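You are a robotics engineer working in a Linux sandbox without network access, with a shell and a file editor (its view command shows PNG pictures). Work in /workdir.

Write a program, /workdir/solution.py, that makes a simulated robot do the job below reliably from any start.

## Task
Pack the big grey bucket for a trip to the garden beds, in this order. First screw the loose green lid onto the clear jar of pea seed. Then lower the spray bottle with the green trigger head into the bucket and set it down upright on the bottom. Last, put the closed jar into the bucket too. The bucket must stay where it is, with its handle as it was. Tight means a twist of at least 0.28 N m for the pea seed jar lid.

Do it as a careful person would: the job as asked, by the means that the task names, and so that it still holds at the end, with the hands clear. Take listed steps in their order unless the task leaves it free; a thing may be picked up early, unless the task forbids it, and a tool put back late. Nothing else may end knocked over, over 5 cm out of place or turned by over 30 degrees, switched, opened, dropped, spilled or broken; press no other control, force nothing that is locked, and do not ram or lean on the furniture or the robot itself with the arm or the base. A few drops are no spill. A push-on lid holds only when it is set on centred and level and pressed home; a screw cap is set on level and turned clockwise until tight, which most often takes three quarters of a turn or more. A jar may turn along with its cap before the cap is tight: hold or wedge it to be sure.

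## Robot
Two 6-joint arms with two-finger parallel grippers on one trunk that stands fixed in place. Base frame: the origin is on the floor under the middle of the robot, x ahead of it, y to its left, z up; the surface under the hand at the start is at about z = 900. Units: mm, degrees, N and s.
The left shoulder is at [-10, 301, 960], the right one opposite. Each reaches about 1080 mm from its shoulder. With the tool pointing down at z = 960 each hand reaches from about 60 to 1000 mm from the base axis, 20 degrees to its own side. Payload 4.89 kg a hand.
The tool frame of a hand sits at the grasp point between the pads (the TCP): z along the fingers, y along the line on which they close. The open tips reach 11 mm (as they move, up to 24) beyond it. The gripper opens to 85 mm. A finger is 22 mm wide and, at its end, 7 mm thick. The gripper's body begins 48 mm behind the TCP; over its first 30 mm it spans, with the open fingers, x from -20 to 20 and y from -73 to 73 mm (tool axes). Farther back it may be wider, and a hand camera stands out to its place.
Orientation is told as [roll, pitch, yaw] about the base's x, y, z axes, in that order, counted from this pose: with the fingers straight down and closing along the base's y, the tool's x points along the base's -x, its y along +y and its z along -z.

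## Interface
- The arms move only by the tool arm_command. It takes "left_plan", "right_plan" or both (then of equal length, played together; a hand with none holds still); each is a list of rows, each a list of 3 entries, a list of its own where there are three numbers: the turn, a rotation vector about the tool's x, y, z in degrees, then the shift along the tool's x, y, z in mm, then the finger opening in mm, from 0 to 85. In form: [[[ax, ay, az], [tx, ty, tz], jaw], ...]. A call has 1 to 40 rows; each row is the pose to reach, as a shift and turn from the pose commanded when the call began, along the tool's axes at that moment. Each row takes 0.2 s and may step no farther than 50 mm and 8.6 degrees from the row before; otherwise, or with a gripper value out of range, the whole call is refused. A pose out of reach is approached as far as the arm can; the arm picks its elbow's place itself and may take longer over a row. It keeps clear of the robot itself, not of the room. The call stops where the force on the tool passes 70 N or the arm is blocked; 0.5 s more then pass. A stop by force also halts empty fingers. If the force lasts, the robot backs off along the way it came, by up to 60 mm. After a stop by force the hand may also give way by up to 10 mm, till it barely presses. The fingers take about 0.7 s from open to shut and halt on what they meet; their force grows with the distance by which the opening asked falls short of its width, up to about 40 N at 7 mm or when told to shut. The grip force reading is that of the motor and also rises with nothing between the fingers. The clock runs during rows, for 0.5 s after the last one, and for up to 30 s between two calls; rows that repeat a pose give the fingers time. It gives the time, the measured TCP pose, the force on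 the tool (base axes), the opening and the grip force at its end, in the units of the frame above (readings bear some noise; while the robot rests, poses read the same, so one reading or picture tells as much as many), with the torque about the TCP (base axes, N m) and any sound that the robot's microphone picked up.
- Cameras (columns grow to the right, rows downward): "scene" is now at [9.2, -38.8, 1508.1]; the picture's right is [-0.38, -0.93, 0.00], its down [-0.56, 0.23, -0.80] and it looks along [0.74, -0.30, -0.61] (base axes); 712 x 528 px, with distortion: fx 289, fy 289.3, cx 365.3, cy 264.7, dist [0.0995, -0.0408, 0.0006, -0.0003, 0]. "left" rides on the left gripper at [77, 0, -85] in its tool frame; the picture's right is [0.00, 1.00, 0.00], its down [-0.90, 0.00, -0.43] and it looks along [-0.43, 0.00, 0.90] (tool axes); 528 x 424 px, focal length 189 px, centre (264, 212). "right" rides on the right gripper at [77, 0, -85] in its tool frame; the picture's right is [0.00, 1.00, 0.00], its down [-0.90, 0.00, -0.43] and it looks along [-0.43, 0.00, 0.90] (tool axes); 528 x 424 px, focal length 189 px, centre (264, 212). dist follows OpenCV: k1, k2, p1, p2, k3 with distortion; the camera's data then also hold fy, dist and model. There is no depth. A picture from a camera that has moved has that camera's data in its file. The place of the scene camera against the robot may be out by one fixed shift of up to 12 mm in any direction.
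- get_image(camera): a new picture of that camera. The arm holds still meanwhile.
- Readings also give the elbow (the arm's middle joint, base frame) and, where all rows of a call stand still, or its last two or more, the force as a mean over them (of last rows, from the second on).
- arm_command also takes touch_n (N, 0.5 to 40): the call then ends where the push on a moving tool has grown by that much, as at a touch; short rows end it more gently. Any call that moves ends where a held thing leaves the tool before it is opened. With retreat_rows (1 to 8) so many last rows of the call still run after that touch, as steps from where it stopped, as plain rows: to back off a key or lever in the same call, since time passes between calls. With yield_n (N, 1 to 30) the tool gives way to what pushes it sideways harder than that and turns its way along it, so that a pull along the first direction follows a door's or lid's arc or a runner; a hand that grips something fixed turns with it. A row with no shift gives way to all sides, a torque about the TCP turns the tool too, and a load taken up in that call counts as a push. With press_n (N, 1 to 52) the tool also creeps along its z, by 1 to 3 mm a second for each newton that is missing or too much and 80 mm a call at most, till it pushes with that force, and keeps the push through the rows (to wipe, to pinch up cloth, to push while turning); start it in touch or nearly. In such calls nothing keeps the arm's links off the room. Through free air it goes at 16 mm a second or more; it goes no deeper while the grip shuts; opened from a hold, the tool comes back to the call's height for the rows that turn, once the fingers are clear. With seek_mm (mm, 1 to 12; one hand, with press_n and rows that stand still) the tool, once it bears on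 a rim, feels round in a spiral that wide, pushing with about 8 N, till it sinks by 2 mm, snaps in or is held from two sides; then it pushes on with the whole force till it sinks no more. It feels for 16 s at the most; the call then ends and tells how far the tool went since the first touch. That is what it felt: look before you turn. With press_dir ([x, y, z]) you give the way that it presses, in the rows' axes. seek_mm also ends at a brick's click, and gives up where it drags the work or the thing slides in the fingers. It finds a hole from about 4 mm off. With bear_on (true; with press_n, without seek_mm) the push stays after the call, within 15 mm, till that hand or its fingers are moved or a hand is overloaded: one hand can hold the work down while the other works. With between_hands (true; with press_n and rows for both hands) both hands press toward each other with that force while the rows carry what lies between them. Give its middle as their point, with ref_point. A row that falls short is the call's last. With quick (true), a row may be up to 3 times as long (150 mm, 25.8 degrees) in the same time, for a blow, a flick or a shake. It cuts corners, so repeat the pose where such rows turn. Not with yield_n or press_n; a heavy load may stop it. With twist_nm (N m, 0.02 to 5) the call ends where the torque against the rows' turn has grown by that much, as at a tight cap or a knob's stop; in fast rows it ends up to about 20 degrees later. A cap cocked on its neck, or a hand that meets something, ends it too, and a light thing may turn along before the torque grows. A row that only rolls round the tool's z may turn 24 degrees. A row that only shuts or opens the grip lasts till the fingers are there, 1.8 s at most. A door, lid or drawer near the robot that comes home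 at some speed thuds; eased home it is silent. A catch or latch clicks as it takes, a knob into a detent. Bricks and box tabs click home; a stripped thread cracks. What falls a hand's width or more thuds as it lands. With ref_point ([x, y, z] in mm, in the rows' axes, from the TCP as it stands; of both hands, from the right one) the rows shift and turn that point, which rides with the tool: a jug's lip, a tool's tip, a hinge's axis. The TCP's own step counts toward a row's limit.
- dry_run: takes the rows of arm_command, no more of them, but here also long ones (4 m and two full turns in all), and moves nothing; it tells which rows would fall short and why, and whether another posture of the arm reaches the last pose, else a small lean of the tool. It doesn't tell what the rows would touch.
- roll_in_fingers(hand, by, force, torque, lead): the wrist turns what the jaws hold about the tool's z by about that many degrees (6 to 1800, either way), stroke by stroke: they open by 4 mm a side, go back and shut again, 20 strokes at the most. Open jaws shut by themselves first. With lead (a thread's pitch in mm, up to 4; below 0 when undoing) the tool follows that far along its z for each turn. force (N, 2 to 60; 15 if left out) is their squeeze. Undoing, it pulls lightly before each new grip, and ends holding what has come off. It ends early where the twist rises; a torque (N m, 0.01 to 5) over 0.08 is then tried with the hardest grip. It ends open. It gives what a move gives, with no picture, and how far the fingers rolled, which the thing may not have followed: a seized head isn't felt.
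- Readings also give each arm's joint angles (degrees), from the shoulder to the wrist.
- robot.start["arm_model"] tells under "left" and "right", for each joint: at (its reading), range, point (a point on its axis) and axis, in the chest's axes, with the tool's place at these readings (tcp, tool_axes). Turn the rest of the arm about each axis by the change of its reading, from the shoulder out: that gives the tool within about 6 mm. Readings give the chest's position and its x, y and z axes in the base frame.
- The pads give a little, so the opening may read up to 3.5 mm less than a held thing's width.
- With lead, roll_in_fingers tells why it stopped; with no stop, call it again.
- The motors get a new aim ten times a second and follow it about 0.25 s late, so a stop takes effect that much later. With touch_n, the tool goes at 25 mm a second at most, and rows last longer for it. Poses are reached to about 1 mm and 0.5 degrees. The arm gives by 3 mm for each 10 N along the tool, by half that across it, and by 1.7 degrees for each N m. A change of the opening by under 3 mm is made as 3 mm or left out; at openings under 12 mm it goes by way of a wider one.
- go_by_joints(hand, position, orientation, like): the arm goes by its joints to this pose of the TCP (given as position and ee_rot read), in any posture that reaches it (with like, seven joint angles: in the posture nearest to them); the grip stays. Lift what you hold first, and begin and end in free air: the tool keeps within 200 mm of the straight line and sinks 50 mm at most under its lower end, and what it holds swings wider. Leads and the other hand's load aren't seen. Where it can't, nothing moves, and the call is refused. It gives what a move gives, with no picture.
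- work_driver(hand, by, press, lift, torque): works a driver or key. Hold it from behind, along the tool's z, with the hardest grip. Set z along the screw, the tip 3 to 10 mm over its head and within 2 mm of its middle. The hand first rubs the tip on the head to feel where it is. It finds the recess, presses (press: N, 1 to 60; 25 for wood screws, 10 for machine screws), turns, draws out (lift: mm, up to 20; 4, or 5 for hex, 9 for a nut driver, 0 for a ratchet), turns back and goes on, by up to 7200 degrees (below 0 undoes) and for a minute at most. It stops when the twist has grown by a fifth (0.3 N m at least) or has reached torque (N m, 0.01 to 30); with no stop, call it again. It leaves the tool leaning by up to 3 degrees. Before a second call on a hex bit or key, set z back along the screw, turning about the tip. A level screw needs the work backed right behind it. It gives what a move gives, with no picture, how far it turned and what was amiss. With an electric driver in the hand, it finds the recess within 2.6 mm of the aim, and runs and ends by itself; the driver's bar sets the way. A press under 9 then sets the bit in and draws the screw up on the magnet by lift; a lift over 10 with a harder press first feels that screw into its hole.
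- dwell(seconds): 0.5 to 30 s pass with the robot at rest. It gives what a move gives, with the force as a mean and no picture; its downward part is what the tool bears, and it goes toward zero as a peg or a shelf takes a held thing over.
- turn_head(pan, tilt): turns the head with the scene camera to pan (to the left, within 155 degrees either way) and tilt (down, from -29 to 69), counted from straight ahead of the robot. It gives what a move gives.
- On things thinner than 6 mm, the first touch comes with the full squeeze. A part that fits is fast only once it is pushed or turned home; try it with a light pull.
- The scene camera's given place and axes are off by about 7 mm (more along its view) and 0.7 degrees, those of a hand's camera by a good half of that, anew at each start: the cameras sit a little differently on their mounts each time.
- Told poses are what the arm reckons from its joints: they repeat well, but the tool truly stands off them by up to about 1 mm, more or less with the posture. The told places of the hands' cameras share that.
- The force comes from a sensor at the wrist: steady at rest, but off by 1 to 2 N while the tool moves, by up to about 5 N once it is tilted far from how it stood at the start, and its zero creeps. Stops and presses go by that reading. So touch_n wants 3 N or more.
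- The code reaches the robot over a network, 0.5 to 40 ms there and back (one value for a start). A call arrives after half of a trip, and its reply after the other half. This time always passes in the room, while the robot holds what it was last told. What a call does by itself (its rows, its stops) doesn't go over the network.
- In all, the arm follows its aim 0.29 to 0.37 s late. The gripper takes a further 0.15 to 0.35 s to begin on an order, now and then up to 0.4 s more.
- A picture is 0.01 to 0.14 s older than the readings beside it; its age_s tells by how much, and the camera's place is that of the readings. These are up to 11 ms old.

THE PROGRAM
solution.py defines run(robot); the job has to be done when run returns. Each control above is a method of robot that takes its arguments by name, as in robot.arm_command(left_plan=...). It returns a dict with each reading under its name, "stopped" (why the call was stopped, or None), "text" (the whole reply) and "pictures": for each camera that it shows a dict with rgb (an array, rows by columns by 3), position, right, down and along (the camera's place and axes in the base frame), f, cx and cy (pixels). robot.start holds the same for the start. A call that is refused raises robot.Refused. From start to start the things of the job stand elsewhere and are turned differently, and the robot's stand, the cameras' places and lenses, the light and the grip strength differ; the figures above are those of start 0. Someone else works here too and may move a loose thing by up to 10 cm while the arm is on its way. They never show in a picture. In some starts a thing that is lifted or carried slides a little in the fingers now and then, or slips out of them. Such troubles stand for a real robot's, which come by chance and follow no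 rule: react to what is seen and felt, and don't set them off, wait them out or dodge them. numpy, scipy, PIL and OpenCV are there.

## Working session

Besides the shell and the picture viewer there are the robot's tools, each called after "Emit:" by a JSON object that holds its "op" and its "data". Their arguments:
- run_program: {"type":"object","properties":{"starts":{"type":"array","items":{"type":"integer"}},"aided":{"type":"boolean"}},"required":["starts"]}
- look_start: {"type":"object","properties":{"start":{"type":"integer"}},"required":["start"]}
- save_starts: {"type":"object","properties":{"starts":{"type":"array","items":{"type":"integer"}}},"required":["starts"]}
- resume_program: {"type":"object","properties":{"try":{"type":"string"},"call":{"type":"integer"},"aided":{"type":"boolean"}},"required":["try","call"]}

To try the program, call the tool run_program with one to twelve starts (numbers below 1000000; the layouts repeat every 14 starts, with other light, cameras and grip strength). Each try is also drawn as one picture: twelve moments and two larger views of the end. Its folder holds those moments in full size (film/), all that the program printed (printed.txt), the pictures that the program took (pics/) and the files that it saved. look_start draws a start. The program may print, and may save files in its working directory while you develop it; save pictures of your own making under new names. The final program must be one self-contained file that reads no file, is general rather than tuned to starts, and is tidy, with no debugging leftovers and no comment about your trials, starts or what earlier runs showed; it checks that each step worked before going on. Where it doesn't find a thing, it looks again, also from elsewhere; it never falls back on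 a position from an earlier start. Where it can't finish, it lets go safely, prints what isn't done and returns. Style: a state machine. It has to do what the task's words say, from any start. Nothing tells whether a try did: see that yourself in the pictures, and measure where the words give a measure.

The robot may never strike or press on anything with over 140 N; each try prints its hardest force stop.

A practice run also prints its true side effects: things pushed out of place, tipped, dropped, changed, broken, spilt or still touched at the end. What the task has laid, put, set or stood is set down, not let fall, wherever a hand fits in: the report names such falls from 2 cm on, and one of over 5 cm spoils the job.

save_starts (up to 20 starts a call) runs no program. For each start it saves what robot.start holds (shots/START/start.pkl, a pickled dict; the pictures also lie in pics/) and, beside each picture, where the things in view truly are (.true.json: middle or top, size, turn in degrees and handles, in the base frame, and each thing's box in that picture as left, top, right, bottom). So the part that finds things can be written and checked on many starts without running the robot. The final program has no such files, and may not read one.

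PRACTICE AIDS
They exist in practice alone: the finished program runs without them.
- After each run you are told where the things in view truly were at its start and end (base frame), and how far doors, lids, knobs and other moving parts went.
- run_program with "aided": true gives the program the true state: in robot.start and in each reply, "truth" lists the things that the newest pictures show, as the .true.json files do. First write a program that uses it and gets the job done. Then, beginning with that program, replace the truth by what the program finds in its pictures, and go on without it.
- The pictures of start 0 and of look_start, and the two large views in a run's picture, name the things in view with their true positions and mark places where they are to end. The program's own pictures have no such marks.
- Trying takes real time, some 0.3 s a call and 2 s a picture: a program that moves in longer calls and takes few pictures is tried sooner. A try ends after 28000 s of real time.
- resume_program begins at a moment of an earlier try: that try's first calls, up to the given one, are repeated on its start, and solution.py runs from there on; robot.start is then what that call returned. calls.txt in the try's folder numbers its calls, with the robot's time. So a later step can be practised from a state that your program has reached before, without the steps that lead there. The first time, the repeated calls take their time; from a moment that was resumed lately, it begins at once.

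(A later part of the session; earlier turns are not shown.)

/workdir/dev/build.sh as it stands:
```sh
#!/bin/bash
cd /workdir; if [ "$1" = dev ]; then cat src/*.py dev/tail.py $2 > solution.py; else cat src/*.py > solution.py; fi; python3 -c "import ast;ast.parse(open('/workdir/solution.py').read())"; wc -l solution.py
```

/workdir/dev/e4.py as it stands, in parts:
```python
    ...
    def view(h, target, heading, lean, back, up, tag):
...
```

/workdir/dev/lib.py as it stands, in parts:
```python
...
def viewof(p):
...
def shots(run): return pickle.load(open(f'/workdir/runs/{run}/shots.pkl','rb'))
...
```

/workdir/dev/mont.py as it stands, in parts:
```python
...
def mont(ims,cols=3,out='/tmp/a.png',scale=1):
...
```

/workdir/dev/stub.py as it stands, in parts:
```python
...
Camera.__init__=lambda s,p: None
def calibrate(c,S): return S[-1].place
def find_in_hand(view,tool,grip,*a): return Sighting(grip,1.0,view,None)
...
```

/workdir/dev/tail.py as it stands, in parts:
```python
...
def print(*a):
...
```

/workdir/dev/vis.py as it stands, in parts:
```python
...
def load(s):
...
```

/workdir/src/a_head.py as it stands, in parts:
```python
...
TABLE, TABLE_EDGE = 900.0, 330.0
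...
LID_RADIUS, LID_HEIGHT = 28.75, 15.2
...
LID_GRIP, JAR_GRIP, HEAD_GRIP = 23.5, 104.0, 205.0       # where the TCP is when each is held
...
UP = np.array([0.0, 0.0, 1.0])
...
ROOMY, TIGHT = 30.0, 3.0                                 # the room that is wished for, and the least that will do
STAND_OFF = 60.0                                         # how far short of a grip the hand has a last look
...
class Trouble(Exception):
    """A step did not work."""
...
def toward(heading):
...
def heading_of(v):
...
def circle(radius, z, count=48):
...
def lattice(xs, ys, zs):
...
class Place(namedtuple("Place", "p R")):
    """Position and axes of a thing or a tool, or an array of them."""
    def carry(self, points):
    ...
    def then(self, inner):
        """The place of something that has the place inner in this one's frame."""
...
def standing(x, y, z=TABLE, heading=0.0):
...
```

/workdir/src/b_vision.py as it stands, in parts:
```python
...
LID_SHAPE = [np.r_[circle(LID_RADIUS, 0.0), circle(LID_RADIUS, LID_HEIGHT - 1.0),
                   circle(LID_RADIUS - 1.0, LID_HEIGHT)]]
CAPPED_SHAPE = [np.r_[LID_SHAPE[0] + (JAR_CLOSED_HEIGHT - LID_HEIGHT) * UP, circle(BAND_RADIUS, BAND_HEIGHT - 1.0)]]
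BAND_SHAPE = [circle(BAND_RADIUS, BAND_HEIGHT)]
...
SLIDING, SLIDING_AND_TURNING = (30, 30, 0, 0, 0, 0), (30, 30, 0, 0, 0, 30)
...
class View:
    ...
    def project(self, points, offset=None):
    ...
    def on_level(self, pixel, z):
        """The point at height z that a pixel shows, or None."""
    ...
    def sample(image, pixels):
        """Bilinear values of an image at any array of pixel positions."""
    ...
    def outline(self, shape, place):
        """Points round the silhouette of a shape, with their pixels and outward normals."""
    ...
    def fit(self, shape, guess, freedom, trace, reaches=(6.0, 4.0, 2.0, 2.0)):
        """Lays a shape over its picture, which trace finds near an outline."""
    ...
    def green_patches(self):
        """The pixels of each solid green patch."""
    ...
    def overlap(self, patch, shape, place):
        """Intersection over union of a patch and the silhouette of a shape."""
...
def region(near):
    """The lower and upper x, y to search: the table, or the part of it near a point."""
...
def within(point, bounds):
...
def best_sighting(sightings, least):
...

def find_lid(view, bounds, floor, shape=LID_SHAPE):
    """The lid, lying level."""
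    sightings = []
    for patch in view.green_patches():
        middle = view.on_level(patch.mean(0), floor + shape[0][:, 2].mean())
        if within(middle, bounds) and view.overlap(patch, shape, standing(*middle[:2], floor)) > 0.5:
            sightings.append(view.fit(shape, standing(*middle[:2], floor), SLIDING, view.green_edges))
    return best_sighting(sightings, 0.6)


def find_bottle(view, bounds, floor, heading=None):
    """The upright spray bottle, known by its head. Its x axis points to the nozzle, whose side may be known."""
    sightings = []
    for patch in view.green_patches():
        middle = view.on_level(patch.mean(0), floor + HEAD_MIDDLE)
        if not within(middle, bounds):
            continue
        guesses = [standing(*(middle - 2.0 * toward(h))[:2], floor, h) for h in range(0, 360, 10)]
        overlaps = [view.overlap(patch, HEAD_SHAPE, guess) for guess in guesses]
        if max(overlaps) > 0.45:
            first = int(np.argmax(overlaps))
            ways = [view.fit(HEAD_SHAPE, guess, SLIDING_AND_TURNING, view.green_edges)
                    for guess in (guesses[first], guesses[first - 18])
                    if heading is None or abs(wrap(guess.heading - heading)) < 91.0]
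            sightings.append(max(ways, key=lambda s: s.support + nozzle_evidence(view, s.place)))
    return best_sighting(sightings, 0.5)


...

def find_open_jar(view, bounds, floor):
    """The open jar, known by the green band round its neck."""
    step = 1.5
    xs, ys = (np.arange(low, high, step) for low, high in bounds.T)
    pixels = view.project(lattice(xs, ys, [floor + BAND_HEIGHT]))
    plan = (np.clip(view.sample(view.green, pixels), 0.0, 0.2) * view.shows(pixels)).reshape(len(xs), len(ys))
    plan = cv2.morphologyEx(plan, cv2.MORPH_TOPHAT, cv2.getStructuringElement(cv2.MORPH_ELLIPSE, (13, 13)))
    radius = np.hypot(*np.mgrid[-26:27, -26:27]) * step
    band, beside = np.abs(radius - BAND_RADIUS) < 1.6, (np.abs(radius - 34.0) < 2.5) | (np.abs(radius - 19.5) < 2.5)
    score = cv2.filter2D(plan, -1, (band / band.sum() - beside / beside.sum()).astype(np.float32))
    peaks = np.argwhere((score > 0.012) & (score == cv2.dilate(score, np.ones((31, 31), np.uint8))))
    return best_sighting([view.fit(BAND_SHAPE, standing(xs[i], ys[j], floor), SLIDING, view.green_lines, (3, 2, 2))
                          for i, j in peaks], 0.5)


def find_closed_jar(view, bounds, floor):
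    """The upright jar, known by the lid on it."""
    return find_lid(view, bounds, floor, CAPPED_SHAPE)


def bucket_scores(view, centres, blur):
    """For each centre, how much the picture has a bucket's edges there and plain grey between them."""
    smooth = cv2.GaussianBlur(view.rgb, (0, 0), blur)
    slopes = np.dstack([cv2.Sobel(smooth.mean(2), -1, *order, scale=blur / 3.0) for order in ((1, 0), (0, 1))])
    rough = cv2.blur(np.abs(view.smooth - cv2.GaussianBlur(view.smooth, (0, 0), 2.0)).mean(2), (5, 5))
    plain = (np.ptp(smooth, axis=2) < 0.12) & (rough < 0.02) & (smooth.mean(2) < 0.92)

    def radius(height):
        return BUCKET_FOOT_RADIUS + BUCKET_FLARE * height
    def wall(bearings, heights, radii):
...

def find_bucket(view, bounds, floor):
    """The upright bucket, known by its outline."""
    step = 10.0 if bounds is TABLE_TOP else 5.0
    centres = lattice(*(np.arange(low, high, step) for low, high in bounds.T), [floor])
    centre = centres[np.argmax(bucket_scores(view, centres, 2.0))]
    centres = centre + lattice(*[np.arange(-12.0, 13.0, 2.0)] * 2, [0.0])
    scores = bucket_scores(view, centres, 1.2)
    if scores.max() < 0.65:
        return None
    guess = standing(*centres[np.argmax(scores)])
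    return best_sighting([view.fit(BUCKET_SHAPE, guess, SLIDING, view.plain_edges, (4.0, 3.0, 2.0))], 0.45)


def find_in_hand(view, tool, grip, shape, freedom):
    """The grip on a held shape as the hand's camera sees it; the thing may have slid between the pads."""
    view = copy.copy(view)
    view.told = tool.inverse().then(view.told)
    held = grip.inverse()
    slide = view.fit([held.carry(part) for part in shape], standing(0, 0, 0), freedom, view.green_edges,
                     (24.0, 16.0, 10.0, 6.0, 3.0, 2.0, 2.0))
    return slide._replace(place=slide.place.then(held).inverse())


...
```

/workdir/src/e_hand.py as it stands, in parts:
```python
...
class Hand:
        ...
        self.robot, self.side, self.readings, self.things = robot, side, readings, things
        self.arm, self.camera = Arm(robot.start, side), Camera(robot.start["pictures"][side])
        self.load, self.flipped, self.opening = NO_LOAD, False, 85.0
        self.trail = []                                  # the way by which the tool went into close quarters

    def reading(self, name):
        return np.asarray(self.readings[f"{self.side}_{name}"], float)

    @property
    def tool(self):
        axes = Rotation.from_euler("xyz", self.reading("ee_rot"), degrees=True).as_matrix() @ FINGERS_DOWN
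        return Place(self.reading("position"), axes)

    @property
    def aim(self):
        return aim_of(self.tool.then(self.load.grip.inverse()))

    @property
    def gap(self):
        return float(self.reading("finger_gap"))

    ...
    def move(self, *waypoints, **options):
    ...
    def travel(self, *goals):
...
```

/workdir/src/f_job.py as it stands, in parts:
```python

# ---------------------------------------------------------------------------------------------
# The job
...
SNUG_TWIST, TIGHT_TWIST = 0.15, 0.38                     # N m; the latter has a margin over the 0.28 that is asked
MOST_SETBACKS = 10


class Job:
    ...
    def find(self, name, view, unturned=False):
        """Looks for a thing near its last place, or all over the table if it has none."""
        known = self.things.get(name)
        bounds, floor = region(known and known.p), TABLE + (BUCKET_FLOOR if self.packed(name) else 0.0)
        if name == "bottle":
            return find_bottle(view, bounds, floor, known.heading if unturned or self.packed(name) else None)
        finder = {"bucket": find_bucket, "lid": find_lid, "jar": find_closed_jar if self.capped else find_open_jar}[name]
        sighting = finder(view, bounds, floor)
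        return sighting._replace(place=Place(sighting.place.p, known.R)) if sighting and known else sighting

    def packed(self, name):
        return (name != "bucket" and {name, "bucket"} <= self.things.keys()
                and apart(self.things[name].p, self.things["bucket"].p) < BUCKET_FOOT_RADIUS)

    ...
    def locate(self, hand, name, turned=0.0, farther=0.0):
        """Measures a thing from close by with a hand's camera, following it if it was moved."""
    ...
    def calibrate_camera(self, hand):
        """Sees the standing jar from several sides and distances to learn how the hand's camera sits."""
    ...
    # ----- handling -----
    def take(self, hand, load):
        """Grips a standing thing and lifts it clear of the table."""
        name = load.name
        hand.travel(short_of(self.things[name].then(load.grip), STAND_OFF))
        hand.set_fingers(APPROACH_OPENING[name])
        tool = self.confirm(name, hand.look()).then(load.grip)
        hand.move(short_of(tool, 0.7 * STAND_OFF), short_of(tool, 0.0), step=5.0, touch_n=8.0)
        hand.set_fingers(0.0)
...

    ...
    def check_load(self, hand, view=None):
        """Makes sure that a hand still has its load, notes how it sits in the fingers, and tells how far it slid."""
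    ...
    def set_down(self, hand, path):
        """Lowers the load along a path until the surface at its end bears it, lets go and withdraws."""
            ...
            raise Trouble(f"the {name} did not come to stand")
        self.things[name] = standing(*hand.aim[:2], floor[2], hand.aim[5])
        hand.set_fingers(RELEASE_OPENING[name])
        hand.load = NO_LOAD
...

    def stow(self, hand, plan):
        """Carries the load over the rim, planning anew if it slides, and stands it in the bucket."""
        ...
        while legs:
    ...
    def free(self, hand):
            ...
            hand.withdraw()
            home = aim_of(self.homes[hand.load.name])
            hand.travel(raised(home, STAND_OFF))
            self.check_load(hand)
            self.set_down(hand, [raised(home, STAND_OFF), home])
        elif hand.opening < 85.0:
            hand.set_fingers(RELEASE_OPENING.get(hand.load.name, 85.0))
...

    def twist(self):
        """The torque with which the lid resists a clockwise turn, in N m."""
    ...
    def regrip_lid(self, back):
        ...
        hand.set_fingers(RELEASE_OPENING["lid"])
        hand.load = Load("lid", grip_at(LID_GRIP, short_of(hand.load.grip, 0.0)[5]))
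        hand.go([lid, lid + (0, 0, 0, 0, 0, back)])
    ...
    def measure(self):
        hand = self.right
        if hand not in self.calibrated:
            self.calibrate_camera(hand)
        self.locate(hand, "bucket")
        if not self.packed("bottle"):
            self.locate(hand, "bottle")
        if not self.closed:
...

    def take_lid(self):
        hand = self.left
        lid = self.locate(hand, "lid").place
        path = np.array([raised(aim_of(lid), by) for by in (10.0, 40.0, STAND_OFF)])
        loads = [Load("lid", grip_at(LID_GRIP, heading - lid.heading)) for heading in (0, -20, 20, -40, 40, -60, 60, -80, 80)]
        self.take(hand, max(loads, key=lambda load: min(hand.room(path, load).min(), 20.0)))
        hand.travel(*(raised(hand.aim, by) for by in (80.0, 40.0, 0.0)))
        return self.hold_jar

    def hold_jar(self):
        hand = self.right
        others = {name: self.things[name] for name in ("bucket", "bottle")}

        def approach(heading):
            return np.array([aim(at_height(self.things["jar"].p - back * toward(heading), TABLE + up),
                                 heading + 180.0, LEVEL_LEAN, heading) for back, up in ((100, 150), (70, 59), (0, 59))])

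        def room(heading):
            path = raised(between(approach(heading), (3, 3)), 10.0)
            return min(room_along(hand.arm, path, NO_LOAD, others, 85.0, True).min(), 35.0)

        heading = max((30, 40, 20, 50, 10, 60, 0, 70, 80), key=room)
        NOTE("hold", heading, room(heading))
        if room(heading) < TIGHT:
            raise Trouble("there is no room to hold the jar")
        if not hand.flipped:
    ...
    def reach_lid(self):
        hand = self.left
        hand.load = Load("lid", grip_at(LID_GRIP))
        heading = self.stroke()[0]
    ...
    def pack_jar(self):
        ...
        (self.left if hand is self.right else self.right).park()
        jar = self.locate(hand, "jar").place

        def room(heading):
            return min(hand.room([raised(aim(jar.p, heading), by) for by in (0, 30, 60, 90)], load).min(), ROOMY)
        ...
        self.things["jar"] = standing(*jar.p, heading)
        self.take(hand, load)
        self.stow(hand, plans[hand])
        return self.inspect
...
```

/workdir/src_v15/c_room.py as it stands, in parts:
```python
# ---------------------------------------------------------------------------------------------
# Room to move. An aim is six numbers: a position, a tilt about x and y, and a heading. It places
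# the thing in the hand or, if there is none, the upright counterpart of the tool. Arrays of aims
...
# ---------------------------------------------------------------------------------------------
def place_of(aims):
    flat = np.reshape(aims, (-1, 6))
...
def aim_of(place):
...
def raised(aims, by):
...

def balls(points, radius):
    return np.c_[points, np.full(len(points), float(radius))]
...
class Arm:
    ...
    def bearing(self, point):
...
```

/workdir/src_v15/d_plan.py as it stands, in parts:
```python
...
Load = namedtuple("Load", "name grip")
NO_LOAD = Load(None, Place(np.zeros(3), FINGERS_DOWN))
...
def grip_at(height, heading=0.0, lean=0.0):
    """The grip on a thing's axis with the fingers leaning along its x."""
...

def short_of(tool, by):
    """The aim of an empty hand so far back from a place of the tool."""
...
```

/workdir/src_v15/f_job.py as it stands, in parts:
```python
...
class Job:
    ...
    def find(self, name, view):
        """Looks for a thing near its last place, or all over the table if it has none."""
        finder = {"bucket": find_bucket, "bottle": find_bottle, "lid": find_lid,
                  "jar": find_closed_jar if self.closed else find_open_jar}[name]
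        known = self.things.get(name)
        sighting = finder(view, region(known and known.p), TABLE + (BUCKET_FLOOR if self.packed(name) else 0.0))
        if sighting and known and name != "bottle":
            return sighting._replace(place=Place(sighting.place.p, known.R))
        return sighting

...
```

```bash
cd /workdir && grep -B3 -A6 "^pack_" runs/020_start69/log.txt | cut -c1-210; echo ======; cut -c1-210 runs/020_start77/log.txt | sed -n 18,66p
```

```text
   grip 24.00 [ 3.  -1.6  2.1] [-0.   0.4  0.2]
   [22] in hand bottle gap 24.0 F 42.5 [ 3.  -0.6 -2.9] believed [ 597.5 -403.7  925.4   -0.     0.1   51.4] seen [ 597.2 -403.2  925.9   -0.     0.1   51.4] sup 0.82 true [ 597.8 -403.9  925.    52.     0. ]
   #85 arm_command ['stopped in row 6 (right hand): the held thing left the tool; the commanded pose is now the measured ']
pack_bottle: the right arm was stopped: stopped in row 6 (right hand): the held thing left the tool; the commanded pose is now the measured one
== recover #85 t=190.1
== survey #90 t=203.8
   [23] bottle [ 626.4 -424.7   50.4] sup 0.97 err [ 29.8 -20.    0.4]
   [23] jar [496.3  19.9   0. ] sup 0.94 err [12.3  3.9  0. ]
== measure #92 t=204.8
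   [24] bucket [778.   42.7   0. ] sup 0.76 err [-0.  -2.3  0. ]
--
   [27] bottle [ 596.8 -404.9   50.2] sup 0.98 err [ 0.2 -0.2  0.2]
   grip 24.00 [ 2.1 -1.2  1.9] [-0.2  0.4  0.2]
   [28] in hand bottle gap 24.0 F 42.4 [2.  1.1 3.4] believed [ 597.1 -404.6  926.5    0.    -0.1   50.2] seen [ 597.  -404.1  901.4    0.    -0.1   50.2] sup 0.72 true [ 595.6 -404.7  900.    50.     0. ]
pack_bottle: the bottle slid in the fingers as it was lifted
== recover #105 t=235.3
   [29] in hand bottle gap 24.0 F 42.3 [ 2.4 -0.9 -3.1] believed [ 596.3 -404.4  958.5   -0.     0.3   50.1] seen [ 596.2 -404.5  958.5   -0.     0.3   50.1] sup 0.78 true [ 595.6 -404.7  957.    50.     0. ]
   [30] in hand bottle gap 24.0 F 42.7 [ 2.2 -1.3 -2. ] believed [ 595.9 -405.8  929.5   -0.     0.3   50.1] seen [ 595.9 -405.7  929.6   -0.     0.3   50.1] sup 0.76 true [ 595.6 -405.7  928.    50.     0. ]
   #111 arm_command ['stopped in row 18 (right hand): the force on the tool changed by as much as was asked; the commanded']
   touch stopped in row 18 (right hand): the force on the tool change [ 598.1 -405.4  901.4   -0.2   -0.2   50.1] -2.00 [ 3.1 -0.3 -1.3]
== survey #116 t=259.9
--
   [43] jar [484.1  15.6  45.8] sup 0.89 err [ 0.1 -0.4  0. ]
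   grip 57.20 [-0.1 -0.2  0.7] [ 0. -0.  0.]
   #156 arm_command ['stopped in row 5 (right hand): the held thing left the tool; the commanded pose is now the measured ']
pack_jar: the right arm was stopped: stopped in row 5 (right hand): the held thing left the tool; the commanded pose is now the measured one
== recover #156 t=354.9
== survey #161 t=366.0
   [44] jar [513.6   3.9   0. ] sup 0.90 err [13.6  2.9  0. ]
== measure #163 t=367.0
   [45] bucket [778.5  43.    0. ] sup 0.72 err [ 0.5 -2.   0. ]
== pack_jar #165 t=370.7
======
   [11] lid [650.7 278.7   0. ] sup 0.96 err [ 0.7 -1.3  0. ]
   [12] lid [650.  278.7   0. ] sup 0.89 err [-0.  -1.3  0. ]
   grip 57.60 [-0.6  0.1  0.4] [-0.  -0.1  0. ]
   [13] in hand lid gap 57.6 F 44.2 [-0.4  0.1 -0.2] believed [649.4 278.7 925.1  -0.1   0.1   0.1] seen [650.1 277.7 924.1  -0.1  -0.5   0.1] sup 0.91 true [650. 279. 925. -90.   0.]
== hold_jar #44 t=97.3
   hold 30 35.00
   [14] jar [540.8 -66.    0. ] sup 0.85 err [ 0.8 -0.   0. ]
== seat_lid #50 t=111.2
   [15] in hand lid gap 57.6 F 43.7 [-0.6 -0.1  0.1] believed [ 650.   277.9 1003.5   -0.1   -0.5    0.1] seen [ 650.5  277.5 1003.9   -0.1   -0.1    0.1] sup 0.86 true [ 650.  279. 1004.  -90.    0.]
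   [16] in hand lid gap 57.6 F 43.9 [-1.   0.3  0.1] believed [ 540.8  -66.2 1049.2    0.1    0.1  131.3] seen [ 540.5  -68.8 1049.2   -0.2   -0.2  131.3] sup 0.81 true [ 540.  -67. 1049.   41.    0.]
   [16] jar [541.2 -68.1   0. ] sup 0.67 err [ 0.2 -1.1  0. ]
   [17] in hand lid gap 57.6 F 43.4 [0.2 0.1 0.3] believed [ 541.1  -67.6 1016.3   -0.2   -0.2  131.3] seen [ 548.6  -76.2 1023.6   11.2    9.8  131.3] sup 0.46 true [ 541.  -66. 1017.   41.    0.]
   #59 arm_command ['stopped in row 5 (left hand): the force on the tool changed by as much as was asked; the commanded p']
   seat stopped in row 5 (left hand): the force on the tool changed  [ 541.5  -68.7 1010.5   -0.1    0.1  130.8] [-0.4 -0.6  1.7]
   #60 arm_command ['the left tool went since the first touch: [-0.6, -0.9, -0.3]']
   seek [ 540.5  -69.6 1009.6   -0.2   -0.2  128.6] [ 1.9 -1.   8.5]
seat_lid: the lid did not go over the jar's neck
== recover #60 t=143.9
   [18] in hand lid gap 57.6 F 43.6 [-0.6  0.1  0. ] believed [649.7 278.9 959.7   0.3   0.2   0. ] seen [659.8 276.9 949.2   0.3  16.    0.1] sup 0.92 true [662. 278. 942. -90.  16.]
   [19] in hand lid gap 57.6 F 43.4 [-0.1 -0.1  1. ] believed [650.2 278.7 930.   -0.    0.2   0.1] seen [650.4 278.8 930.1   0.   -0.5   0.1] sup 0.89 true [650. 280. 930. -90.   0.]
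   #69 arm_command ['stopped in row 19 (left hand): the force on the tool changed by as much as was asked; the commanded ']
   touch stopped in row 19 (left hand): the force on the tool changed [650.7 278.6 899.6   0.   -0.5   0.1] 1.00 [ 0.2 -0.6  0.6]
== survey #80 t=194.1
   [20] bottle [ 743.3 -466.4  155.8] sup 0.77 err [-2.9  0.5 -1.2]
   [20] jar [543.  -70.1   0. ] sup 0.98 err [ 2.  -3.1  0. ]
   [20] lid [654.  273.4   0. ] sup 0.98 err [ 4.  -6.6  0. ]
== measure #82 t=195.1
   [21] bucket [782.  -74.9   0. ] sup 0.79 err [ 0.  -2.9  0. ]
   [22] bottle [ 750.3 -468.   158. ] sup 0.86 err [ 4.1 -1.1  1. ]
== take_lid #87 t=205.7
   [23] lid [651.1 278.3   0. ] sup 0.98 err [ 1.1 -1.7  0. ]
   [24] lid [650.3 278.5   0. ] sup 0.90 err [ 0.3 -1.5  0. ]
   grip 57.60 [ 0.4 -0.5  0.3] [0.1 0.1 0. ]
   [25] in hand lid gap 57.6 F 43.6 [-0.7 -0.2  0.4] believed [650.2 278.2 924.8   0.1  -0.2   0.2] seen [650.1 277.  924.3   0.1  -0.2   0.2] sup 0.91 true [650. 278. 925. -90.   0.]
== hold_jar #97 t=222.3
   hold 30 35.00
   [26] jar [541.6 -66.4   0. ] sup 0.83 err [0.6 0.6 0. ]
== seat_lid #103 t=236.2
   [27] in hand lid gap 57.6 F 44.1 [-0.3 -0.1  0.2] believed [ 650.7  277.  1004.1    0.1    0.1    0.2] seen [ 650.8  277.1 1004.2    0.1    0.2    0.2] sup 0.90 true [ 651.  278. 1004.  -90.    0.]
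   [28] in hand lid gap 57.6 F 43.7 [-1.4 -0.4  0.2] believed [ 541.3  -66.5 1049.1    0.2   -0.1  131.2] seen [ 540.9  -68.9 1049.1   -0.4   -0.7  131.2] sup 0.84 true [ 541.  -67. 1049.   41.    0.]
   [28] jar [542.2 -69.1   0. ] sup 0.64 err [ 0.2 -1.1  0. ]
   [29] in hand lid gap 57.6 F 43.7 [-0.2 -0.5 -0.3] believed [ 542.8  -68.9 1016.7   -0.3   -0.2  131.2] seen [ 542.9  -69.  1017.     0.2    0.3  131.2] sup 0.77 true [ 542.  -67. 1017.   41.    0.]
   #112 arm_command ['stopped in row 13 (left hand): the force on the tool changed by as much as was asked; the commanded ']
   seat stopped in row 13 (left hand): the force on the tool changed [542.3 -69.6 994.5   0.2   0.  130.8] [-0.1 -0.7  0.7]
== screw_lid #112 t=252.7
   twist 89.70 0.05 993.60 False 0.11
   twist 179.60 0.05 992.90 False 0.13
   #115 arm_command ['stopped in row 17 (left hand): the torque grew by the amount asked; the commanded pose is now the me']
   twist 251.80 -0.28 991.80 True 0.48
```

```bash
cd /workdir && cat > /tmp/v.py <<'E'
exec(open('/workdir/dev/lib.py').read())
S=shots('020_start73'); ims=[]
for i in (11,12,13,0,19,20,21,16):
    p=S[i]; v=viewof(p); t=p['truth'].get('lid') or S[11]['truth']['lid']; c=np.array(t['centre'],float); P=standing(c[0],c[1],t['foot_top_z'][0])
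    o=v.outline(LID_SHAPE,P); c=(o.pixels.min(0)+o.pixels.max(0))/2; half=max(20,np.ptp(o.pixels,axis=0).max()*0.75); size=330;k=size/(2*half)
    M=np.array([[k,0,size/2-k*c[0]],[0,k,size/2-k*c[1]]])
    ims.append(cv2.warpAffine(p['rgb'][...,::-1],M,(size,size),flags=cv2.INTER_CUBIC))
mont(ims,4)
E
python3 /tmp/v.py
```

```text
(no output)
```

View /tmp/a.png

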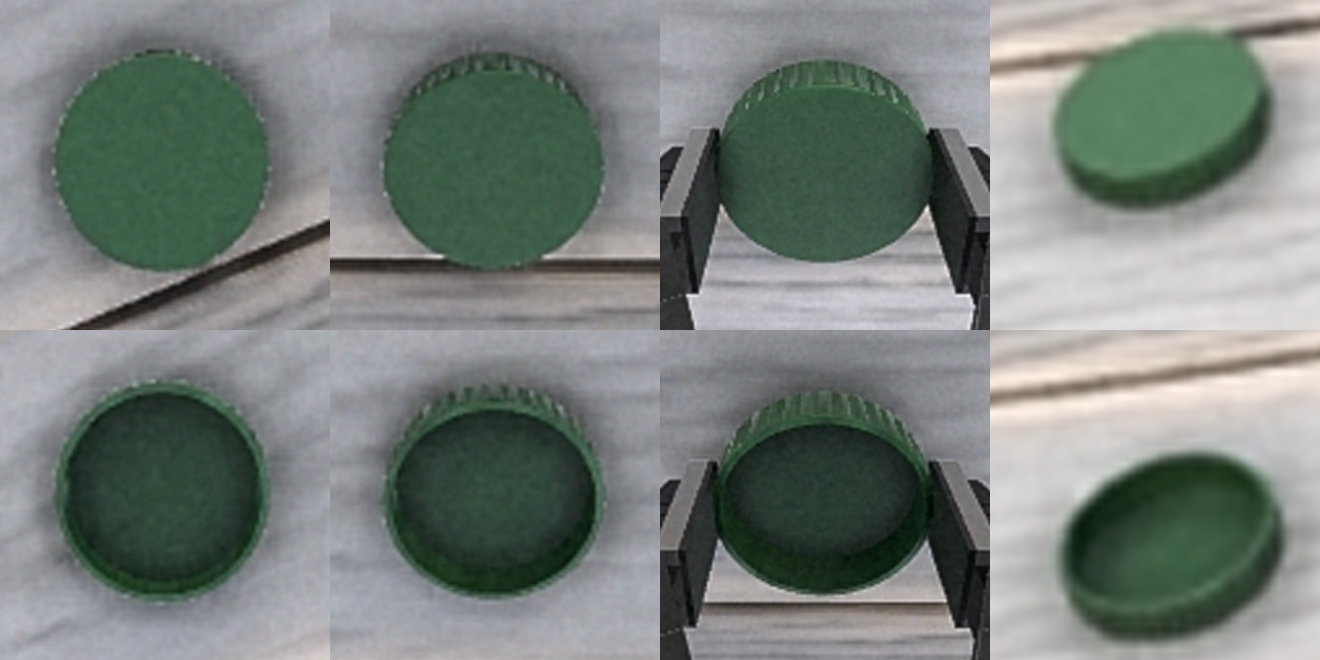

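```bash
cd /workdir && cat > /tmp/v.py <<'E'
exec(open('/workdir/dev/lib.py').read())
ims=[shots(r)[0]['rgb'][...,::-1] for r in ('020_start73','020_start72','020_start75','020_start69')]
mont(ims,2)
for s in range(14):
    T={}
    for k in range(s,60,14):
        for f in glob.glob(f'/workdir/shots/{k}/pics/*.true.json'):
            for t in json.load(open(f))['things']: T[t['name']]=np.round(t['centre'][:2]).astype(int).tolist()
    print(s,{k:v for k,v in T.items() if not any(w in k for w in('trigger','handle','valve'))})
E
python3 /tmp/v.py
```

```text
0 {'pea seed jar': [421, -9], 'plant mister': [838, -470], 'bucket': [801, -117]}
1 {'pea seed jar': [413, -43], 'plant mister': [567, -329], 'bucket': [834, 75]}
2 {'pea seed jar': [637, 13], 'plant mister': [617, -273], 'bucket': [850, -191]}
3 {'pea seed jar': [530, -154], 'plant mister': [683, -319], 'bucket': [768, -79]}
4 {'pea seed jar': [400, -33], 'plant mister': [760, -568], 'bucket': [779, -114]}
5 {'pea seed jar': [557, 127], 'plant mister': [517, -338], 'bucket': [774, 2]}
6 {'pea seed jar': [488, 49], 'plant mister': [502, -278], 'bucket': [763, 18]}
7 {'pea seed jar': [540, -66], 'plant mister': [737, -463], 'bucket': [782, -72]}
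8 {'pea seed jar': [388, -61], 'plant mister': [659, -403], 'bucket': [841, -50]}
9 {'pea seed jar': [522, -118], 'plant mister': [866, -534], 'bucket': [774, -88]}
10 {'pea seed jar': [452, -11], 'plant mister': [514, -344], 'bucket': [739, 56]}
11 {'pea seed jar': [434, -73], 'plant mister': [771, -430], 'bucket': [679, -87]}
12 {'pea seed jar': [551, -90], 'plant mister': [621, -497], 'bucket': [808, -42]}
13 {'pea seed jar': [484, 15], 'plant mister': [604, -396], 'bucket': [778, 45]}
```

View /tmp/a.png

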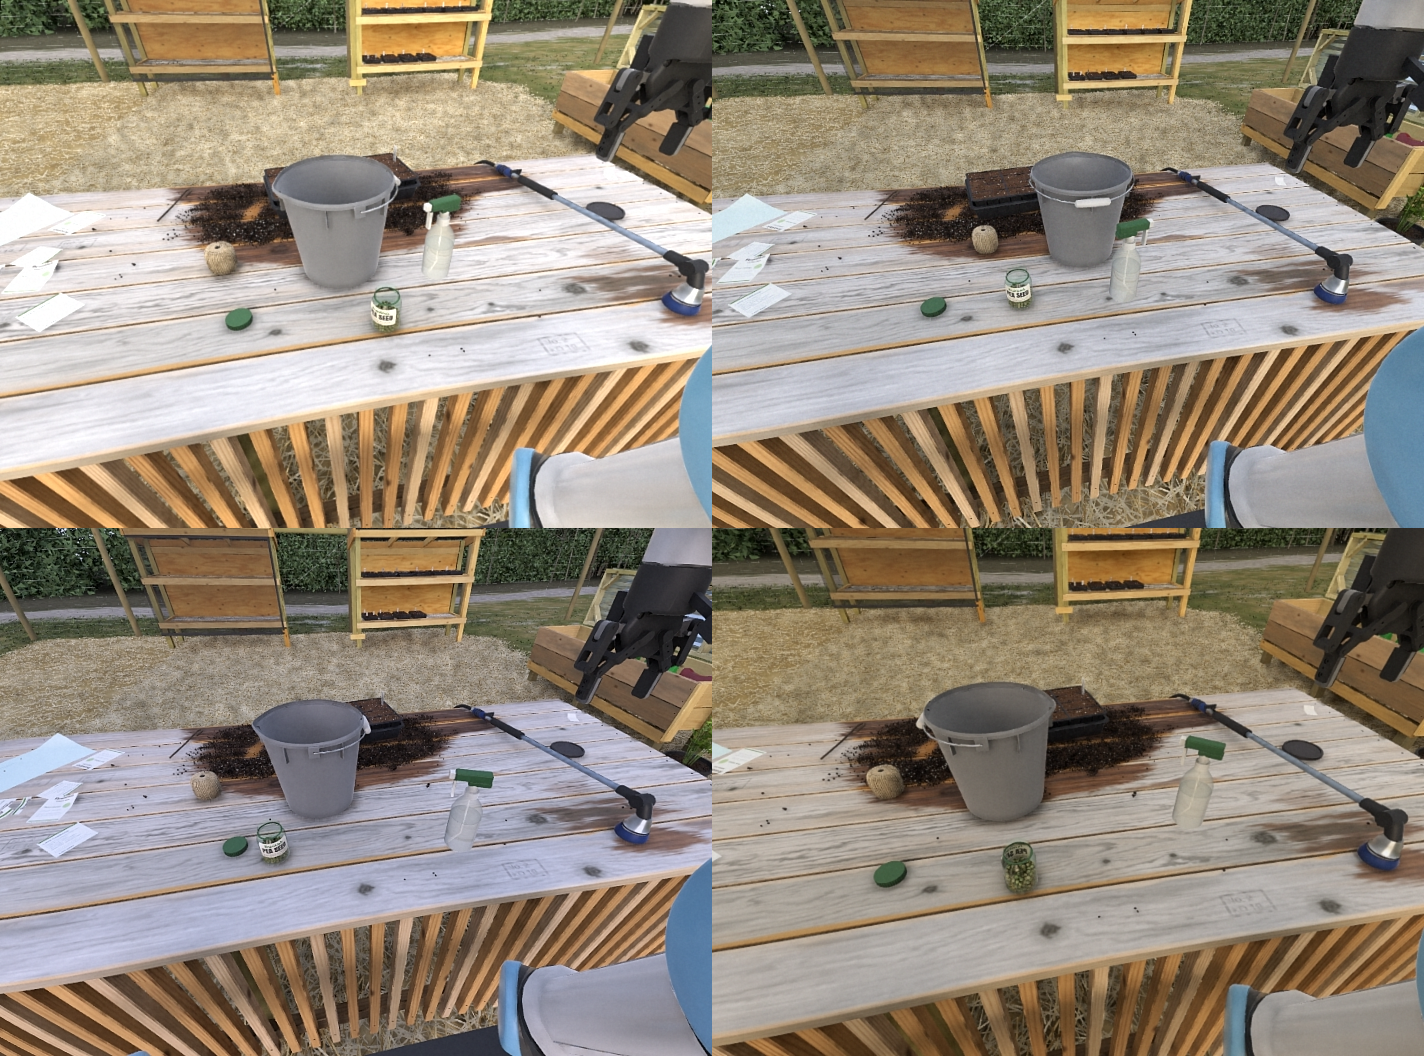

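```bash
cd /workdir && cat > /tmp/w.py <<'E'
exec(open('/workdir/dev/lib.py').read())
import os
np.set_printoptions(precision=2)
for run in sorted(os.listdir('runs')):
    if not run.startswith(('015','017','020')) or not os.path.exists(f'runs/{run}/shots.pkl'): continue
    out=[]
    for i,p in enumerate(shots(run)):
        t=p['truth'].get('lid')
        if not t or p['cam']!='left' or p['state']!='take_lid' or p['load'][0] : continue
        v=viewof(p); s=find_lid(v,region(np.array(t['centre'])),TABLE)
        if not s: continue
        rings=np.array([circle(r,LID_HEIGHT) for r in np.arange(4,28,0.5)]); r=np.arange(4,28,0.5)
        px=v.project(s.place.carry(rings)); g=v.sample(v.smooth,px).mean(2); e=v.sample(v.excess,px); G=v.sample(v.smooth,px)[...,1]
        m1=np.median(G[(r>=21)&(r<=24.5)].min(0))/np.median(G[r<10]); m2=np.median(e[(r>=21)&(r<=24.5)].min(0)/e[r>=25].max(0))
        out.append(f"{t['tilt']:.0f}:{m1:.2f}/{m2:.2f}")
        if len(out)>=4: break
    print(run,' '.join(out),flush=True)
E
python3 /tmp/w.py
```

```text
015_start14 0:0.99/1.00 0:0.99/0.98
015_start15 0:1.00/1.00 0:1.00/1.00 0:1.00/1.01 0:1.00/1.00
015_start17 0:0.99/1.00 0:0.99/0.99 0:1.00/1.00 0:1.00/1.00
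015_start19 0:0.99/0.99 0:0.99/1.00
015_start20 0:0.99/0.99 0:0.99/0.98
015_start21 0:0.99/1.00 0:0.99/0.98
015_start22 0:0.99/1.00 0:0.99/0.99
015_start23 
015_start24 0:0.99/0.99 0:0.99/0.99 0:0.99/1.00 0:0.99/0.99
015_start25 0:0.99/1.00 0:1.00/0.98
015_start26 0:0.99/0.99 0:0.99/0.99
015_start27 0:1.00/1.01 0:0.99/0.99
017_start14 0:0.99/1.00 0:0.99/0.98
017_start15 0:1.00/0.99 0:1.00/1.00
017_start23 0:0.99/1.01 0:0.99/1.00
017_start25 0:1.00/0.99 0:0.99/0.98
017_start60 0:0.99/0.98 0:0.99/0.98
017_start61 0:0.99/0.99 0:0.99/0.98
017_start62 0:1.00/0.98 0:0.98/0.98
017_start63 0:0.99/1.00 0:1.00/0.98
017_start64 0:0.99/0.99 0:0.98/0.98
017_start65 0:0.99/1.00 0:0.99/1.00
017_start66 0:0.99/0.99 0:0.99/0.99 0:1.00/1.00 0:0.99/0.99
017_start67 0:1.00/1.01 0:1.00/1.00
020_start60 0:0.99/0.99 0:0.99/0.98
020_start67 0:1.00/1.00 0:1.00/1.00
020_start68 0:1.00/1.00 0:1.00/1.00
020_start69 0:0.99/0.99 0:0.99/1.00
020_start70 0:1.00/1.00 0:0.99/0.99
020_start71 0:1.00/1.01 0:0.99/0.97
020_start72 0:0.99/0.99 0:0.99/0.98
020_start73 0:0.99/0.98 0:0.98/0.98 180:0.63/0.46 180:0.61/0.47
020_start74 0:0.99/1.00 0:1.00/0.98
020_start75 0:0.99/1.00 0:0.99/1.00
020_start76 0:0.99/0.98 0:0.98/0.97
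020_start77 0:0.99/0.99 0:0.99/0.98 0:0.99/0.99 0:0.99/0.98
```

```bash
cd /workdir && cp -r src src_v20 && python3 - <<'E'
def sub(path, old, new):
    s=open(path).read(); assert s.count(old)==1,(path,s.count(old),old); open(path,'w').write(s.replace(old,new))
def span(path, a, b, new):
    s=open(path).read(); i=s.index(a); j=s.index(b,i); old=s[i:j]; open(path,'w').write(s[:i]+new+s[j:]); return old
A,V,R,P,H,J=['src/'+n for n in('a_head.py','b_vision.py','c_room.py','d_plan.py','e_hand.py','f_job.py')]
# aims move to the geometry section
aims=span(R,'def place_of(aims)','def balls(','')
span(R,'# Room to move.','# ------','# Room to move. Arrays of places with any leading axes are judged at once.\n')
sub(A,'''    @property
    def heading(self):
        return heading_of(self.R[:, 0])

''','''    @property
    def heading(self):
        return aim_of(self)[5]

''')
s=open(A).read()+'''

# An aim is six numbers: a position, a tilt about x and y, and a heading. It places the thing in
# the hand or, if there is none, the upright counterpart of the tool.
'''+aims.rstrip()+'\n'
open(A,'w').write(s)
span(V,'def find_lid(','def find_bottle(','''def on_edge(middle, heading):
    """The place of a lid that stands on its edge with its top toward a heading."""
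    return place_of(aim(middle - LID_HEIGHT / 2.0 * toward(heading), heading, -90.0))


def find_lid(view, bounds, floor, heading=0.0):
    """The lid, lying level or standing on its edge."""
    sightings = []
    for patch in view.green_patches():
        low, high = (view.on_level(patch.mean(0), floor + z) for z in (LID_HEIGHT / 2.0, LID_RADIUS))
        if within(low, bounds):
            guesses = [standing(*low[:2], floor, heading)] + [on_edge(high, heading + by) for by in range(-75, 91, 15)]
            overlaps = [view.overlap(patch, LID_SHAPE, guess) for guess in guesses]
            if overlaps[0] > max(0.5, max(overlaps) - 0.1):
                sightings.append(view.fit(LID_SHAPE, guesses[0], SLIDING, view.green_edges))
            elif max(overlaps) > 0.6:
                sightings.append(view.fit(LID_SHAPE, guesses[np.argmax(overlaps)], SLIDING_AND_TURNING, view.green_edges))
    return best_sighting(sightings, 0.6)


def is_hollow(lid):
    """Whether a sighting of the level lid shows its inside, which is shaded near the wall."""
    def greens(radii):
        rings = np.array([circle(radius, LID_HEIGHT) for radius in radii])
        return lid.view.sample(lid.view.smooth, lid.view.project(lid.place.carry(rings)))[..., 1]

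    return np.median(greens(range(21, 25)).min(0)) < 0.88 * np.median(greens(range(4, 10)))


''')
sub(V,'def find_open_jar(view, bounds, floor):','def find_open_jar(view, bounds, floor, heading=0.0):')
sub(V,'''    return best_sighting([view.fit(BAND_SHAPE, standing(xs[i], ys[j], floor), SLIDING, view.green_lines, (3, 2, 2))
                          for i, j in peaks], 0.5)''','''    guesses = [standing(xs[i], ys[j], floor, heading) for i, j in peaks]
    return best_sighting([view.fit(BAND_SHAPE, guess, SLIDING, view.green_lines, (3, 2, 2)) for guess in guesses], 0.5)''')
span(V,'def find_closed_jar(','def bucket_scores(','''def find_closed_jar(view, bounds, floor, heading=0.0):
    """The upright jar, known by the lid on it."""
    sightings = []
    for patch in view.green_patches():
        middle = view.on_level(patch.mean(0), floor + CAPPED_SHAPE[0][:, 2].mean())
        if within(middle, bounds):
            guess = standing(*middle[:2], floor, heading)
            if view.overlap(patch, CAPPED_SHAPE, guess) > 0.5:
                sightings.append(view.fit(CAPPED_SHAPE, guess, SLIDING, view.green_edges))
    return best_sighting(sightings, 0.6)


''')
sub(V,'def find_bucket(view, bounds, floor):','def find_bucket(view, bounds, floor, heading=0.0):')
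sub(V,'guess = standing(*centres[np.argmax(scores)])','guess = standing(*centres[np.argmax(scores)], heading)')
sub(V,'''    slide = view.fit([held.carry(part) for part in shape], standing(0, 0, 0), freedom, view.green_edges,
                     (24.0, 16.0, 10.0, 6.0, 3.0, 2.0, 2.0))
''','''    slide = max((view.fit([held.carry(part) for part in shape], standing(0, 0, 0), freedom, view.green_edges, reaches)
                 for reaches in ((3, 2, 2), (10, 6, 3, 2, 2), (24, 16, 10, 6, 3, 2, 2))), key=lambda s: s.support)
''')
sub(P,'''def short_of(''','''def corner_grip(lean):
    """The grip on the lid with leaning fingers, whose lowest corners are just above its lower face."""
    axes = grip_at(0.0, 0.0, lean).R
    return Place(3.0 * UP - axes @ (math.copysign(11.0, lean), 0.0, 20.0), axes)


def short_of(''')
span(J,'''        if name == "bottle":
            return find_bottle''','    def packed(','''        finder = {"bucket": find_bucket, "bottle": find_bottle, "lid": find_lid,
                  "jar": find_closed_jar if self.capped else find_open_jar}[name]
        if known and (name != "bottle" or unturned or self.packed(name)):
            return finder(view, bounds, floor, known.heading)
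        return finder(view, bounds, floor)

''')
sub(J,'''    def take(self, hand, load):
''','''    def choose_grip(self, hand, load, places):
        """Of places that are all the same for a round thing, adopts the first with room to grip it. Tells that room."""
        def room(place):
            fingers = place.then(load.grip).R[:, 2]
            shifts = [-STAND_OFF * fingers, -30.0 * fingers, 10.0 * UP, STAND_OFF * UP]
            return min(hand.room([aim_of(Place(place.p + shift, place.R)) for shift in shifts], load).min(), ROOMY)

        self.things[load.name] = max(places, key=room)
        return room(self.things[load.name])

    def take(self, hand, load):
''')
sub(J,'''        self.things[name] = standing(*hand.aim[:2], floor[2], hand.aim[5])
''','''        self.things[name] = place_of(np.r_[hand.aim[:2], floor[2:5], hand.aim[5]])
''')
sub(J,'''    def stow(self, hand, plan):''','''    def put(self, hand, spot):
        """Carries the load to an aim on the table and leaves it there."""
        hand.travel(raised(spot, STAND_OFF))
        self.check_load(hand)
        self.set_down(hand, [spot])

    def stow(self, hand, plan):''')
sub(J,'''            home = aim_of(self.homes[hand.load.name])
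            hand.travel(raised(home, STAND_OFF))
            self.check_load(hand)
            self.set_down(hand, [raised(home, STAND_OFF), home])
''','''            self.put(hand, aim_of(self.homes[hand.load.name]))
''')
sub(J,'grip_at(LID_GRIP, short_of(hand.load.grip, 0.0)[5])','grip_at(LID_GRIP)')
sub(J,'''        if hand not in self.calibrated:
            self.calibrate_camera(hand)
''','''        if hand not in self.calibrated:
            self.calibrate_camera(hand)
        elif not self.closed:
            self.locate(hand, "jar")
''')
span(J,'    def take_lid(self):','    def hold_jar','''    def take_lid(self):
        hand, load = self.left, Load("lid", grip_at(LID_GRIP))
        lid = self.locate(hand, "lid")
        if lid.place.tilt > 45.0:
            return self.lay_lid
        if is_hollow(lid):
            return self.raise_lid
        if self.choose_grip(hand, load, turned_about(lid.place, 0.0, 80)) < 10.0:
            return self.lay_lid
        self.take(hand, load)
        hand.travel(*(raised(hand.aim, by) for by in (80.0, 40.0, 0.0)))
        return self.hold_jar

    def raise_lid(self):
        """Begins to turn a lid over that lies upside down, by standing it on its edge."""
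        spot = self.fetch_lid()
        self.put(self.left, aim(spot[:3] + LID_RADIUS * UP, spot[5], 90.0))
        return self.take_lid

    def lay_lid(self):
        """Lays a lid that stands on its edge, or lies in a cramped spot, flat in a clear one."""
        self.put(self.left, self.fetch_lid())
        return self.take_lid

''')
sub(J,'''    def twist(self):''','''    def fetch_lid(self):
        """Takes the lid so that the hand can tip it by a quarter turn, and gives a spot with room for that."""
        hand, lid = self.left, self.things["lid"]
        if lid.tilt > 45.0:
            load = Load("lid", corner_grip(45.0))
            places = [on_edge(lid.carry(LID_HEIGHT / 2.0 * UP), lid.heading + by) for by in (0.0, 180.0)]
        else:
            load, places = Load("lid", corner_grip(-45.0)), turned_about(lid, 180.0, 180)
        if self.choose_grip(hand, load, places) < TIGHT:
            raise Trouble("there is no room to take the lid")
        self.take(hand, load)
        others = {name: place for name, place in self.things.items() if name != "lid"}

        def room(spot):
            tools = place_of(aim(spot[:3] + 60.0 * UP, spot[5], np.linspace(-45.0, 45.0, 7))).then(NO_LOAD.grip)
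            return min(hand.arm.room(tools, others, 85.0).min(), 60.0)

        return max((aim(p, heading) for p in SPARE_SPOTS for heading in (90.0, -90.0, 0.0)), key=room)

    def twist(self):''')
span(J,'''        jar = self.locate(hand, "jar").place

        def room''','''        self.take(hand, load)
        self.stow(hand, plans''','''        jar = self.locate(hand, "jar").place
        self.choose_grip(hand, load, turned_about(jar, hand.arm.bearing(jar.p), 100))
''')
sub(J,'''MOST_SETBACKS = 10

''','''SPARE_SPOTS = lattice([490], [320, 420, 220], [TABLE])   # in front of the left shoulder
MOST_SETBACKS = 10


def turned_about(place, heading, most):
    """A standing place at a heading, and at others that are farther and farther from it."""
    return [standing(*place.p, heading + by) for by in sorted(range(-most, most + 1, 20), key=abs)]

''')
E
cat > dev/fault_flip.py <<'E'

_hollow = is_hollow; _count = []
def is_hollow(lid):
    _count.append(1); r = _hollow(lid); print('   hollow', r); return r or len(_count) == 1
E
dev/build.sh dev dev/fault_flip.py
python3 - <<'E'
s=open('/workdir/dev/stub.py').read()
s=s.replace("def calibrate(c,S)","def is_hollow(l): return False\ndef calibrate(c,S)")
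open('/workdir/dev/stub.py','w').write(s)
E
dev/both.sh 0 1
```

```text
1472 solution.py
0 0  calls 128 cpu 10 [[11.0], ['right', 9.6]] 
2 0  calls 132 cpu 10 [[13.7], ['right', 14.0]] 
4 0  calls 128 cpu 9 [[12.9], ['right', 14.9]] 
6 0  calls 134 cpu 10 [[13.5], ['right', 14.7]] 
8 0  calls 135 cpu 10 [[13.6], ['right', 14.0]] 
10 0  calls 134 cpu 10 [[13.7], ['right', 14.2]] 
12 0  calls 141 cpu 9 [[13.9], ['right', 14.8]] 
1 0  calls 131 cpu 10 [[11.4], ['left', 14.6]] 
3 0  calls 150 cpu 10 [[14.0], ['right', 14.7]] 
5 0  calls 146 cpu 9 [[13.9], ['right', 14.2]] 
7 0  calls 145 cpu 10 [[12.1], ['right', 14.5]] 
9 0  calls 140 cpu 10 [[13.6], ['right', 14.2]] 
11 0  calls 141 cpu 10 [[13.8], ['right', 14.9]] 
13 0  calls 128 cpu 9 [[13.8], ['right', 14.1]] 
```

Emit:
{"op": "run_program", "data": {"starts": [78,89,80], "aided": true}}

```text
start 78: the program ran to its end; ended at 1035 s after 435 calls; force stops 0; side effects: none; picture: runs/021_start78/film.png
truly, at the start (base frame, mm): pea seed jar middle [388.0, -61.0, 951.0], turned 116.0 degrees; plant mister middle [659.0, -403.0, 1012.0], turned -132.0 degrees; bucket middle [841.0, -50.0, 1032.0], turned -90.0 degrees; bucket handle middle [708.0, -50.0, 1138.0], turned to 93.0 degrees (shut 93.0, open -93.0)
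truly, at the end (base frame, mm): pea seed jar middle [816.0, -99.0, 955.0], turned -67.0 degrees; plant mister middle [841.0, -5.0, 1016.0], turned -141.0 degrees; bucket middle [841.0, -50.0, 1032.0], turned -90.0 degrees
truly, parts that move: bucket handle turns from 93 (shut) to -93 (open) degrees: 93 at the start, 93 to 93 on the way, 93 at the end; plant mister trigger turns from 0 (shut) to 20 (open) degrees: -0 at the start, -0 to -0 on the way, -0 at the end

start 89: the program ran to its end; ended at 952 s after 400 calls; force stops 0; side effects: none; picture: runs/021_start89/film.png
truly, at the start (base frame, mm): pea seed jar middle [557.0, 127.0, 951.0], turned -76.0 degrees; plant mister middle [517.0, -338.0, 1012.0], turned -111.0 degrees; bucket middle [774.0, 2.0, 1032.0], turned 0.0 degrees; plant mister trigger middle [528.0, -308.0, 1078.0], turned to -0.0 degrees (shut 0.0, open 20.0)
truly, at the end (base frame, mm): pea seed jar middle [752.0, -45.0, 955.0], turned 145.0 degrees; plant mister middle [774.0, 49.0, 1016.0], turned -140.0 degrees; bucket middle [774.0, 2.0, 1032.0], turned 0.0 degrees
truly, parts that move: plant mister trigger turns from 0 (shut) to 20 (open) degrees: -0 at the start, -0 to -0 on the way, -0 at the end; bucket handle turns from 93 (shut) to -93 (open) degrees: 93 at the start, 93 to 93 on the way, 93 at the end

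start 80: the program ran to its end; ended at 831 s after 364 calls; force stops 0; side effects: none; picture: runs/021_start80/film.png
truly, at the start (base frame, mm): pea seed jar middle [452.0, -11.0, 951.0], turned 100.0 degrees; plant mister middle [514.0, -344.0, 1012.0], turned -146.0 degrees; bucket middle [739.0, 56.0, 1032.0], turned -83.0 degrees; bucket handle middle [607.0, 40.0, 1138.0], turned to 93.0 degrees (shut 93.0, open -93.0); plant mister trigger middle [540.0, -327.0, 1078.0], turned to -0.0 degrees (shut 0.0, open 20.0)
truly, at the end (base frame, mm): pea seed jar middle [690.0, 33.0, 955.0], turned -89.0 degrees; plant mister middle [785.0, 48.0, 1016.0], turned -134.0 degrees; bucket middle [739.0, 56.0, 1032.0], turned -83.0 degrees
truly, parts that move: bucket handle turns from 93 (shut) to -93 (open) degrees: 93 at the start, 93 to 93 on the way, 93 at the end; plant mister trigger turns from 0 (shut) to 20 (open) degrees: -0 at the start, -0 to -0 on the way, -0 at the end
```

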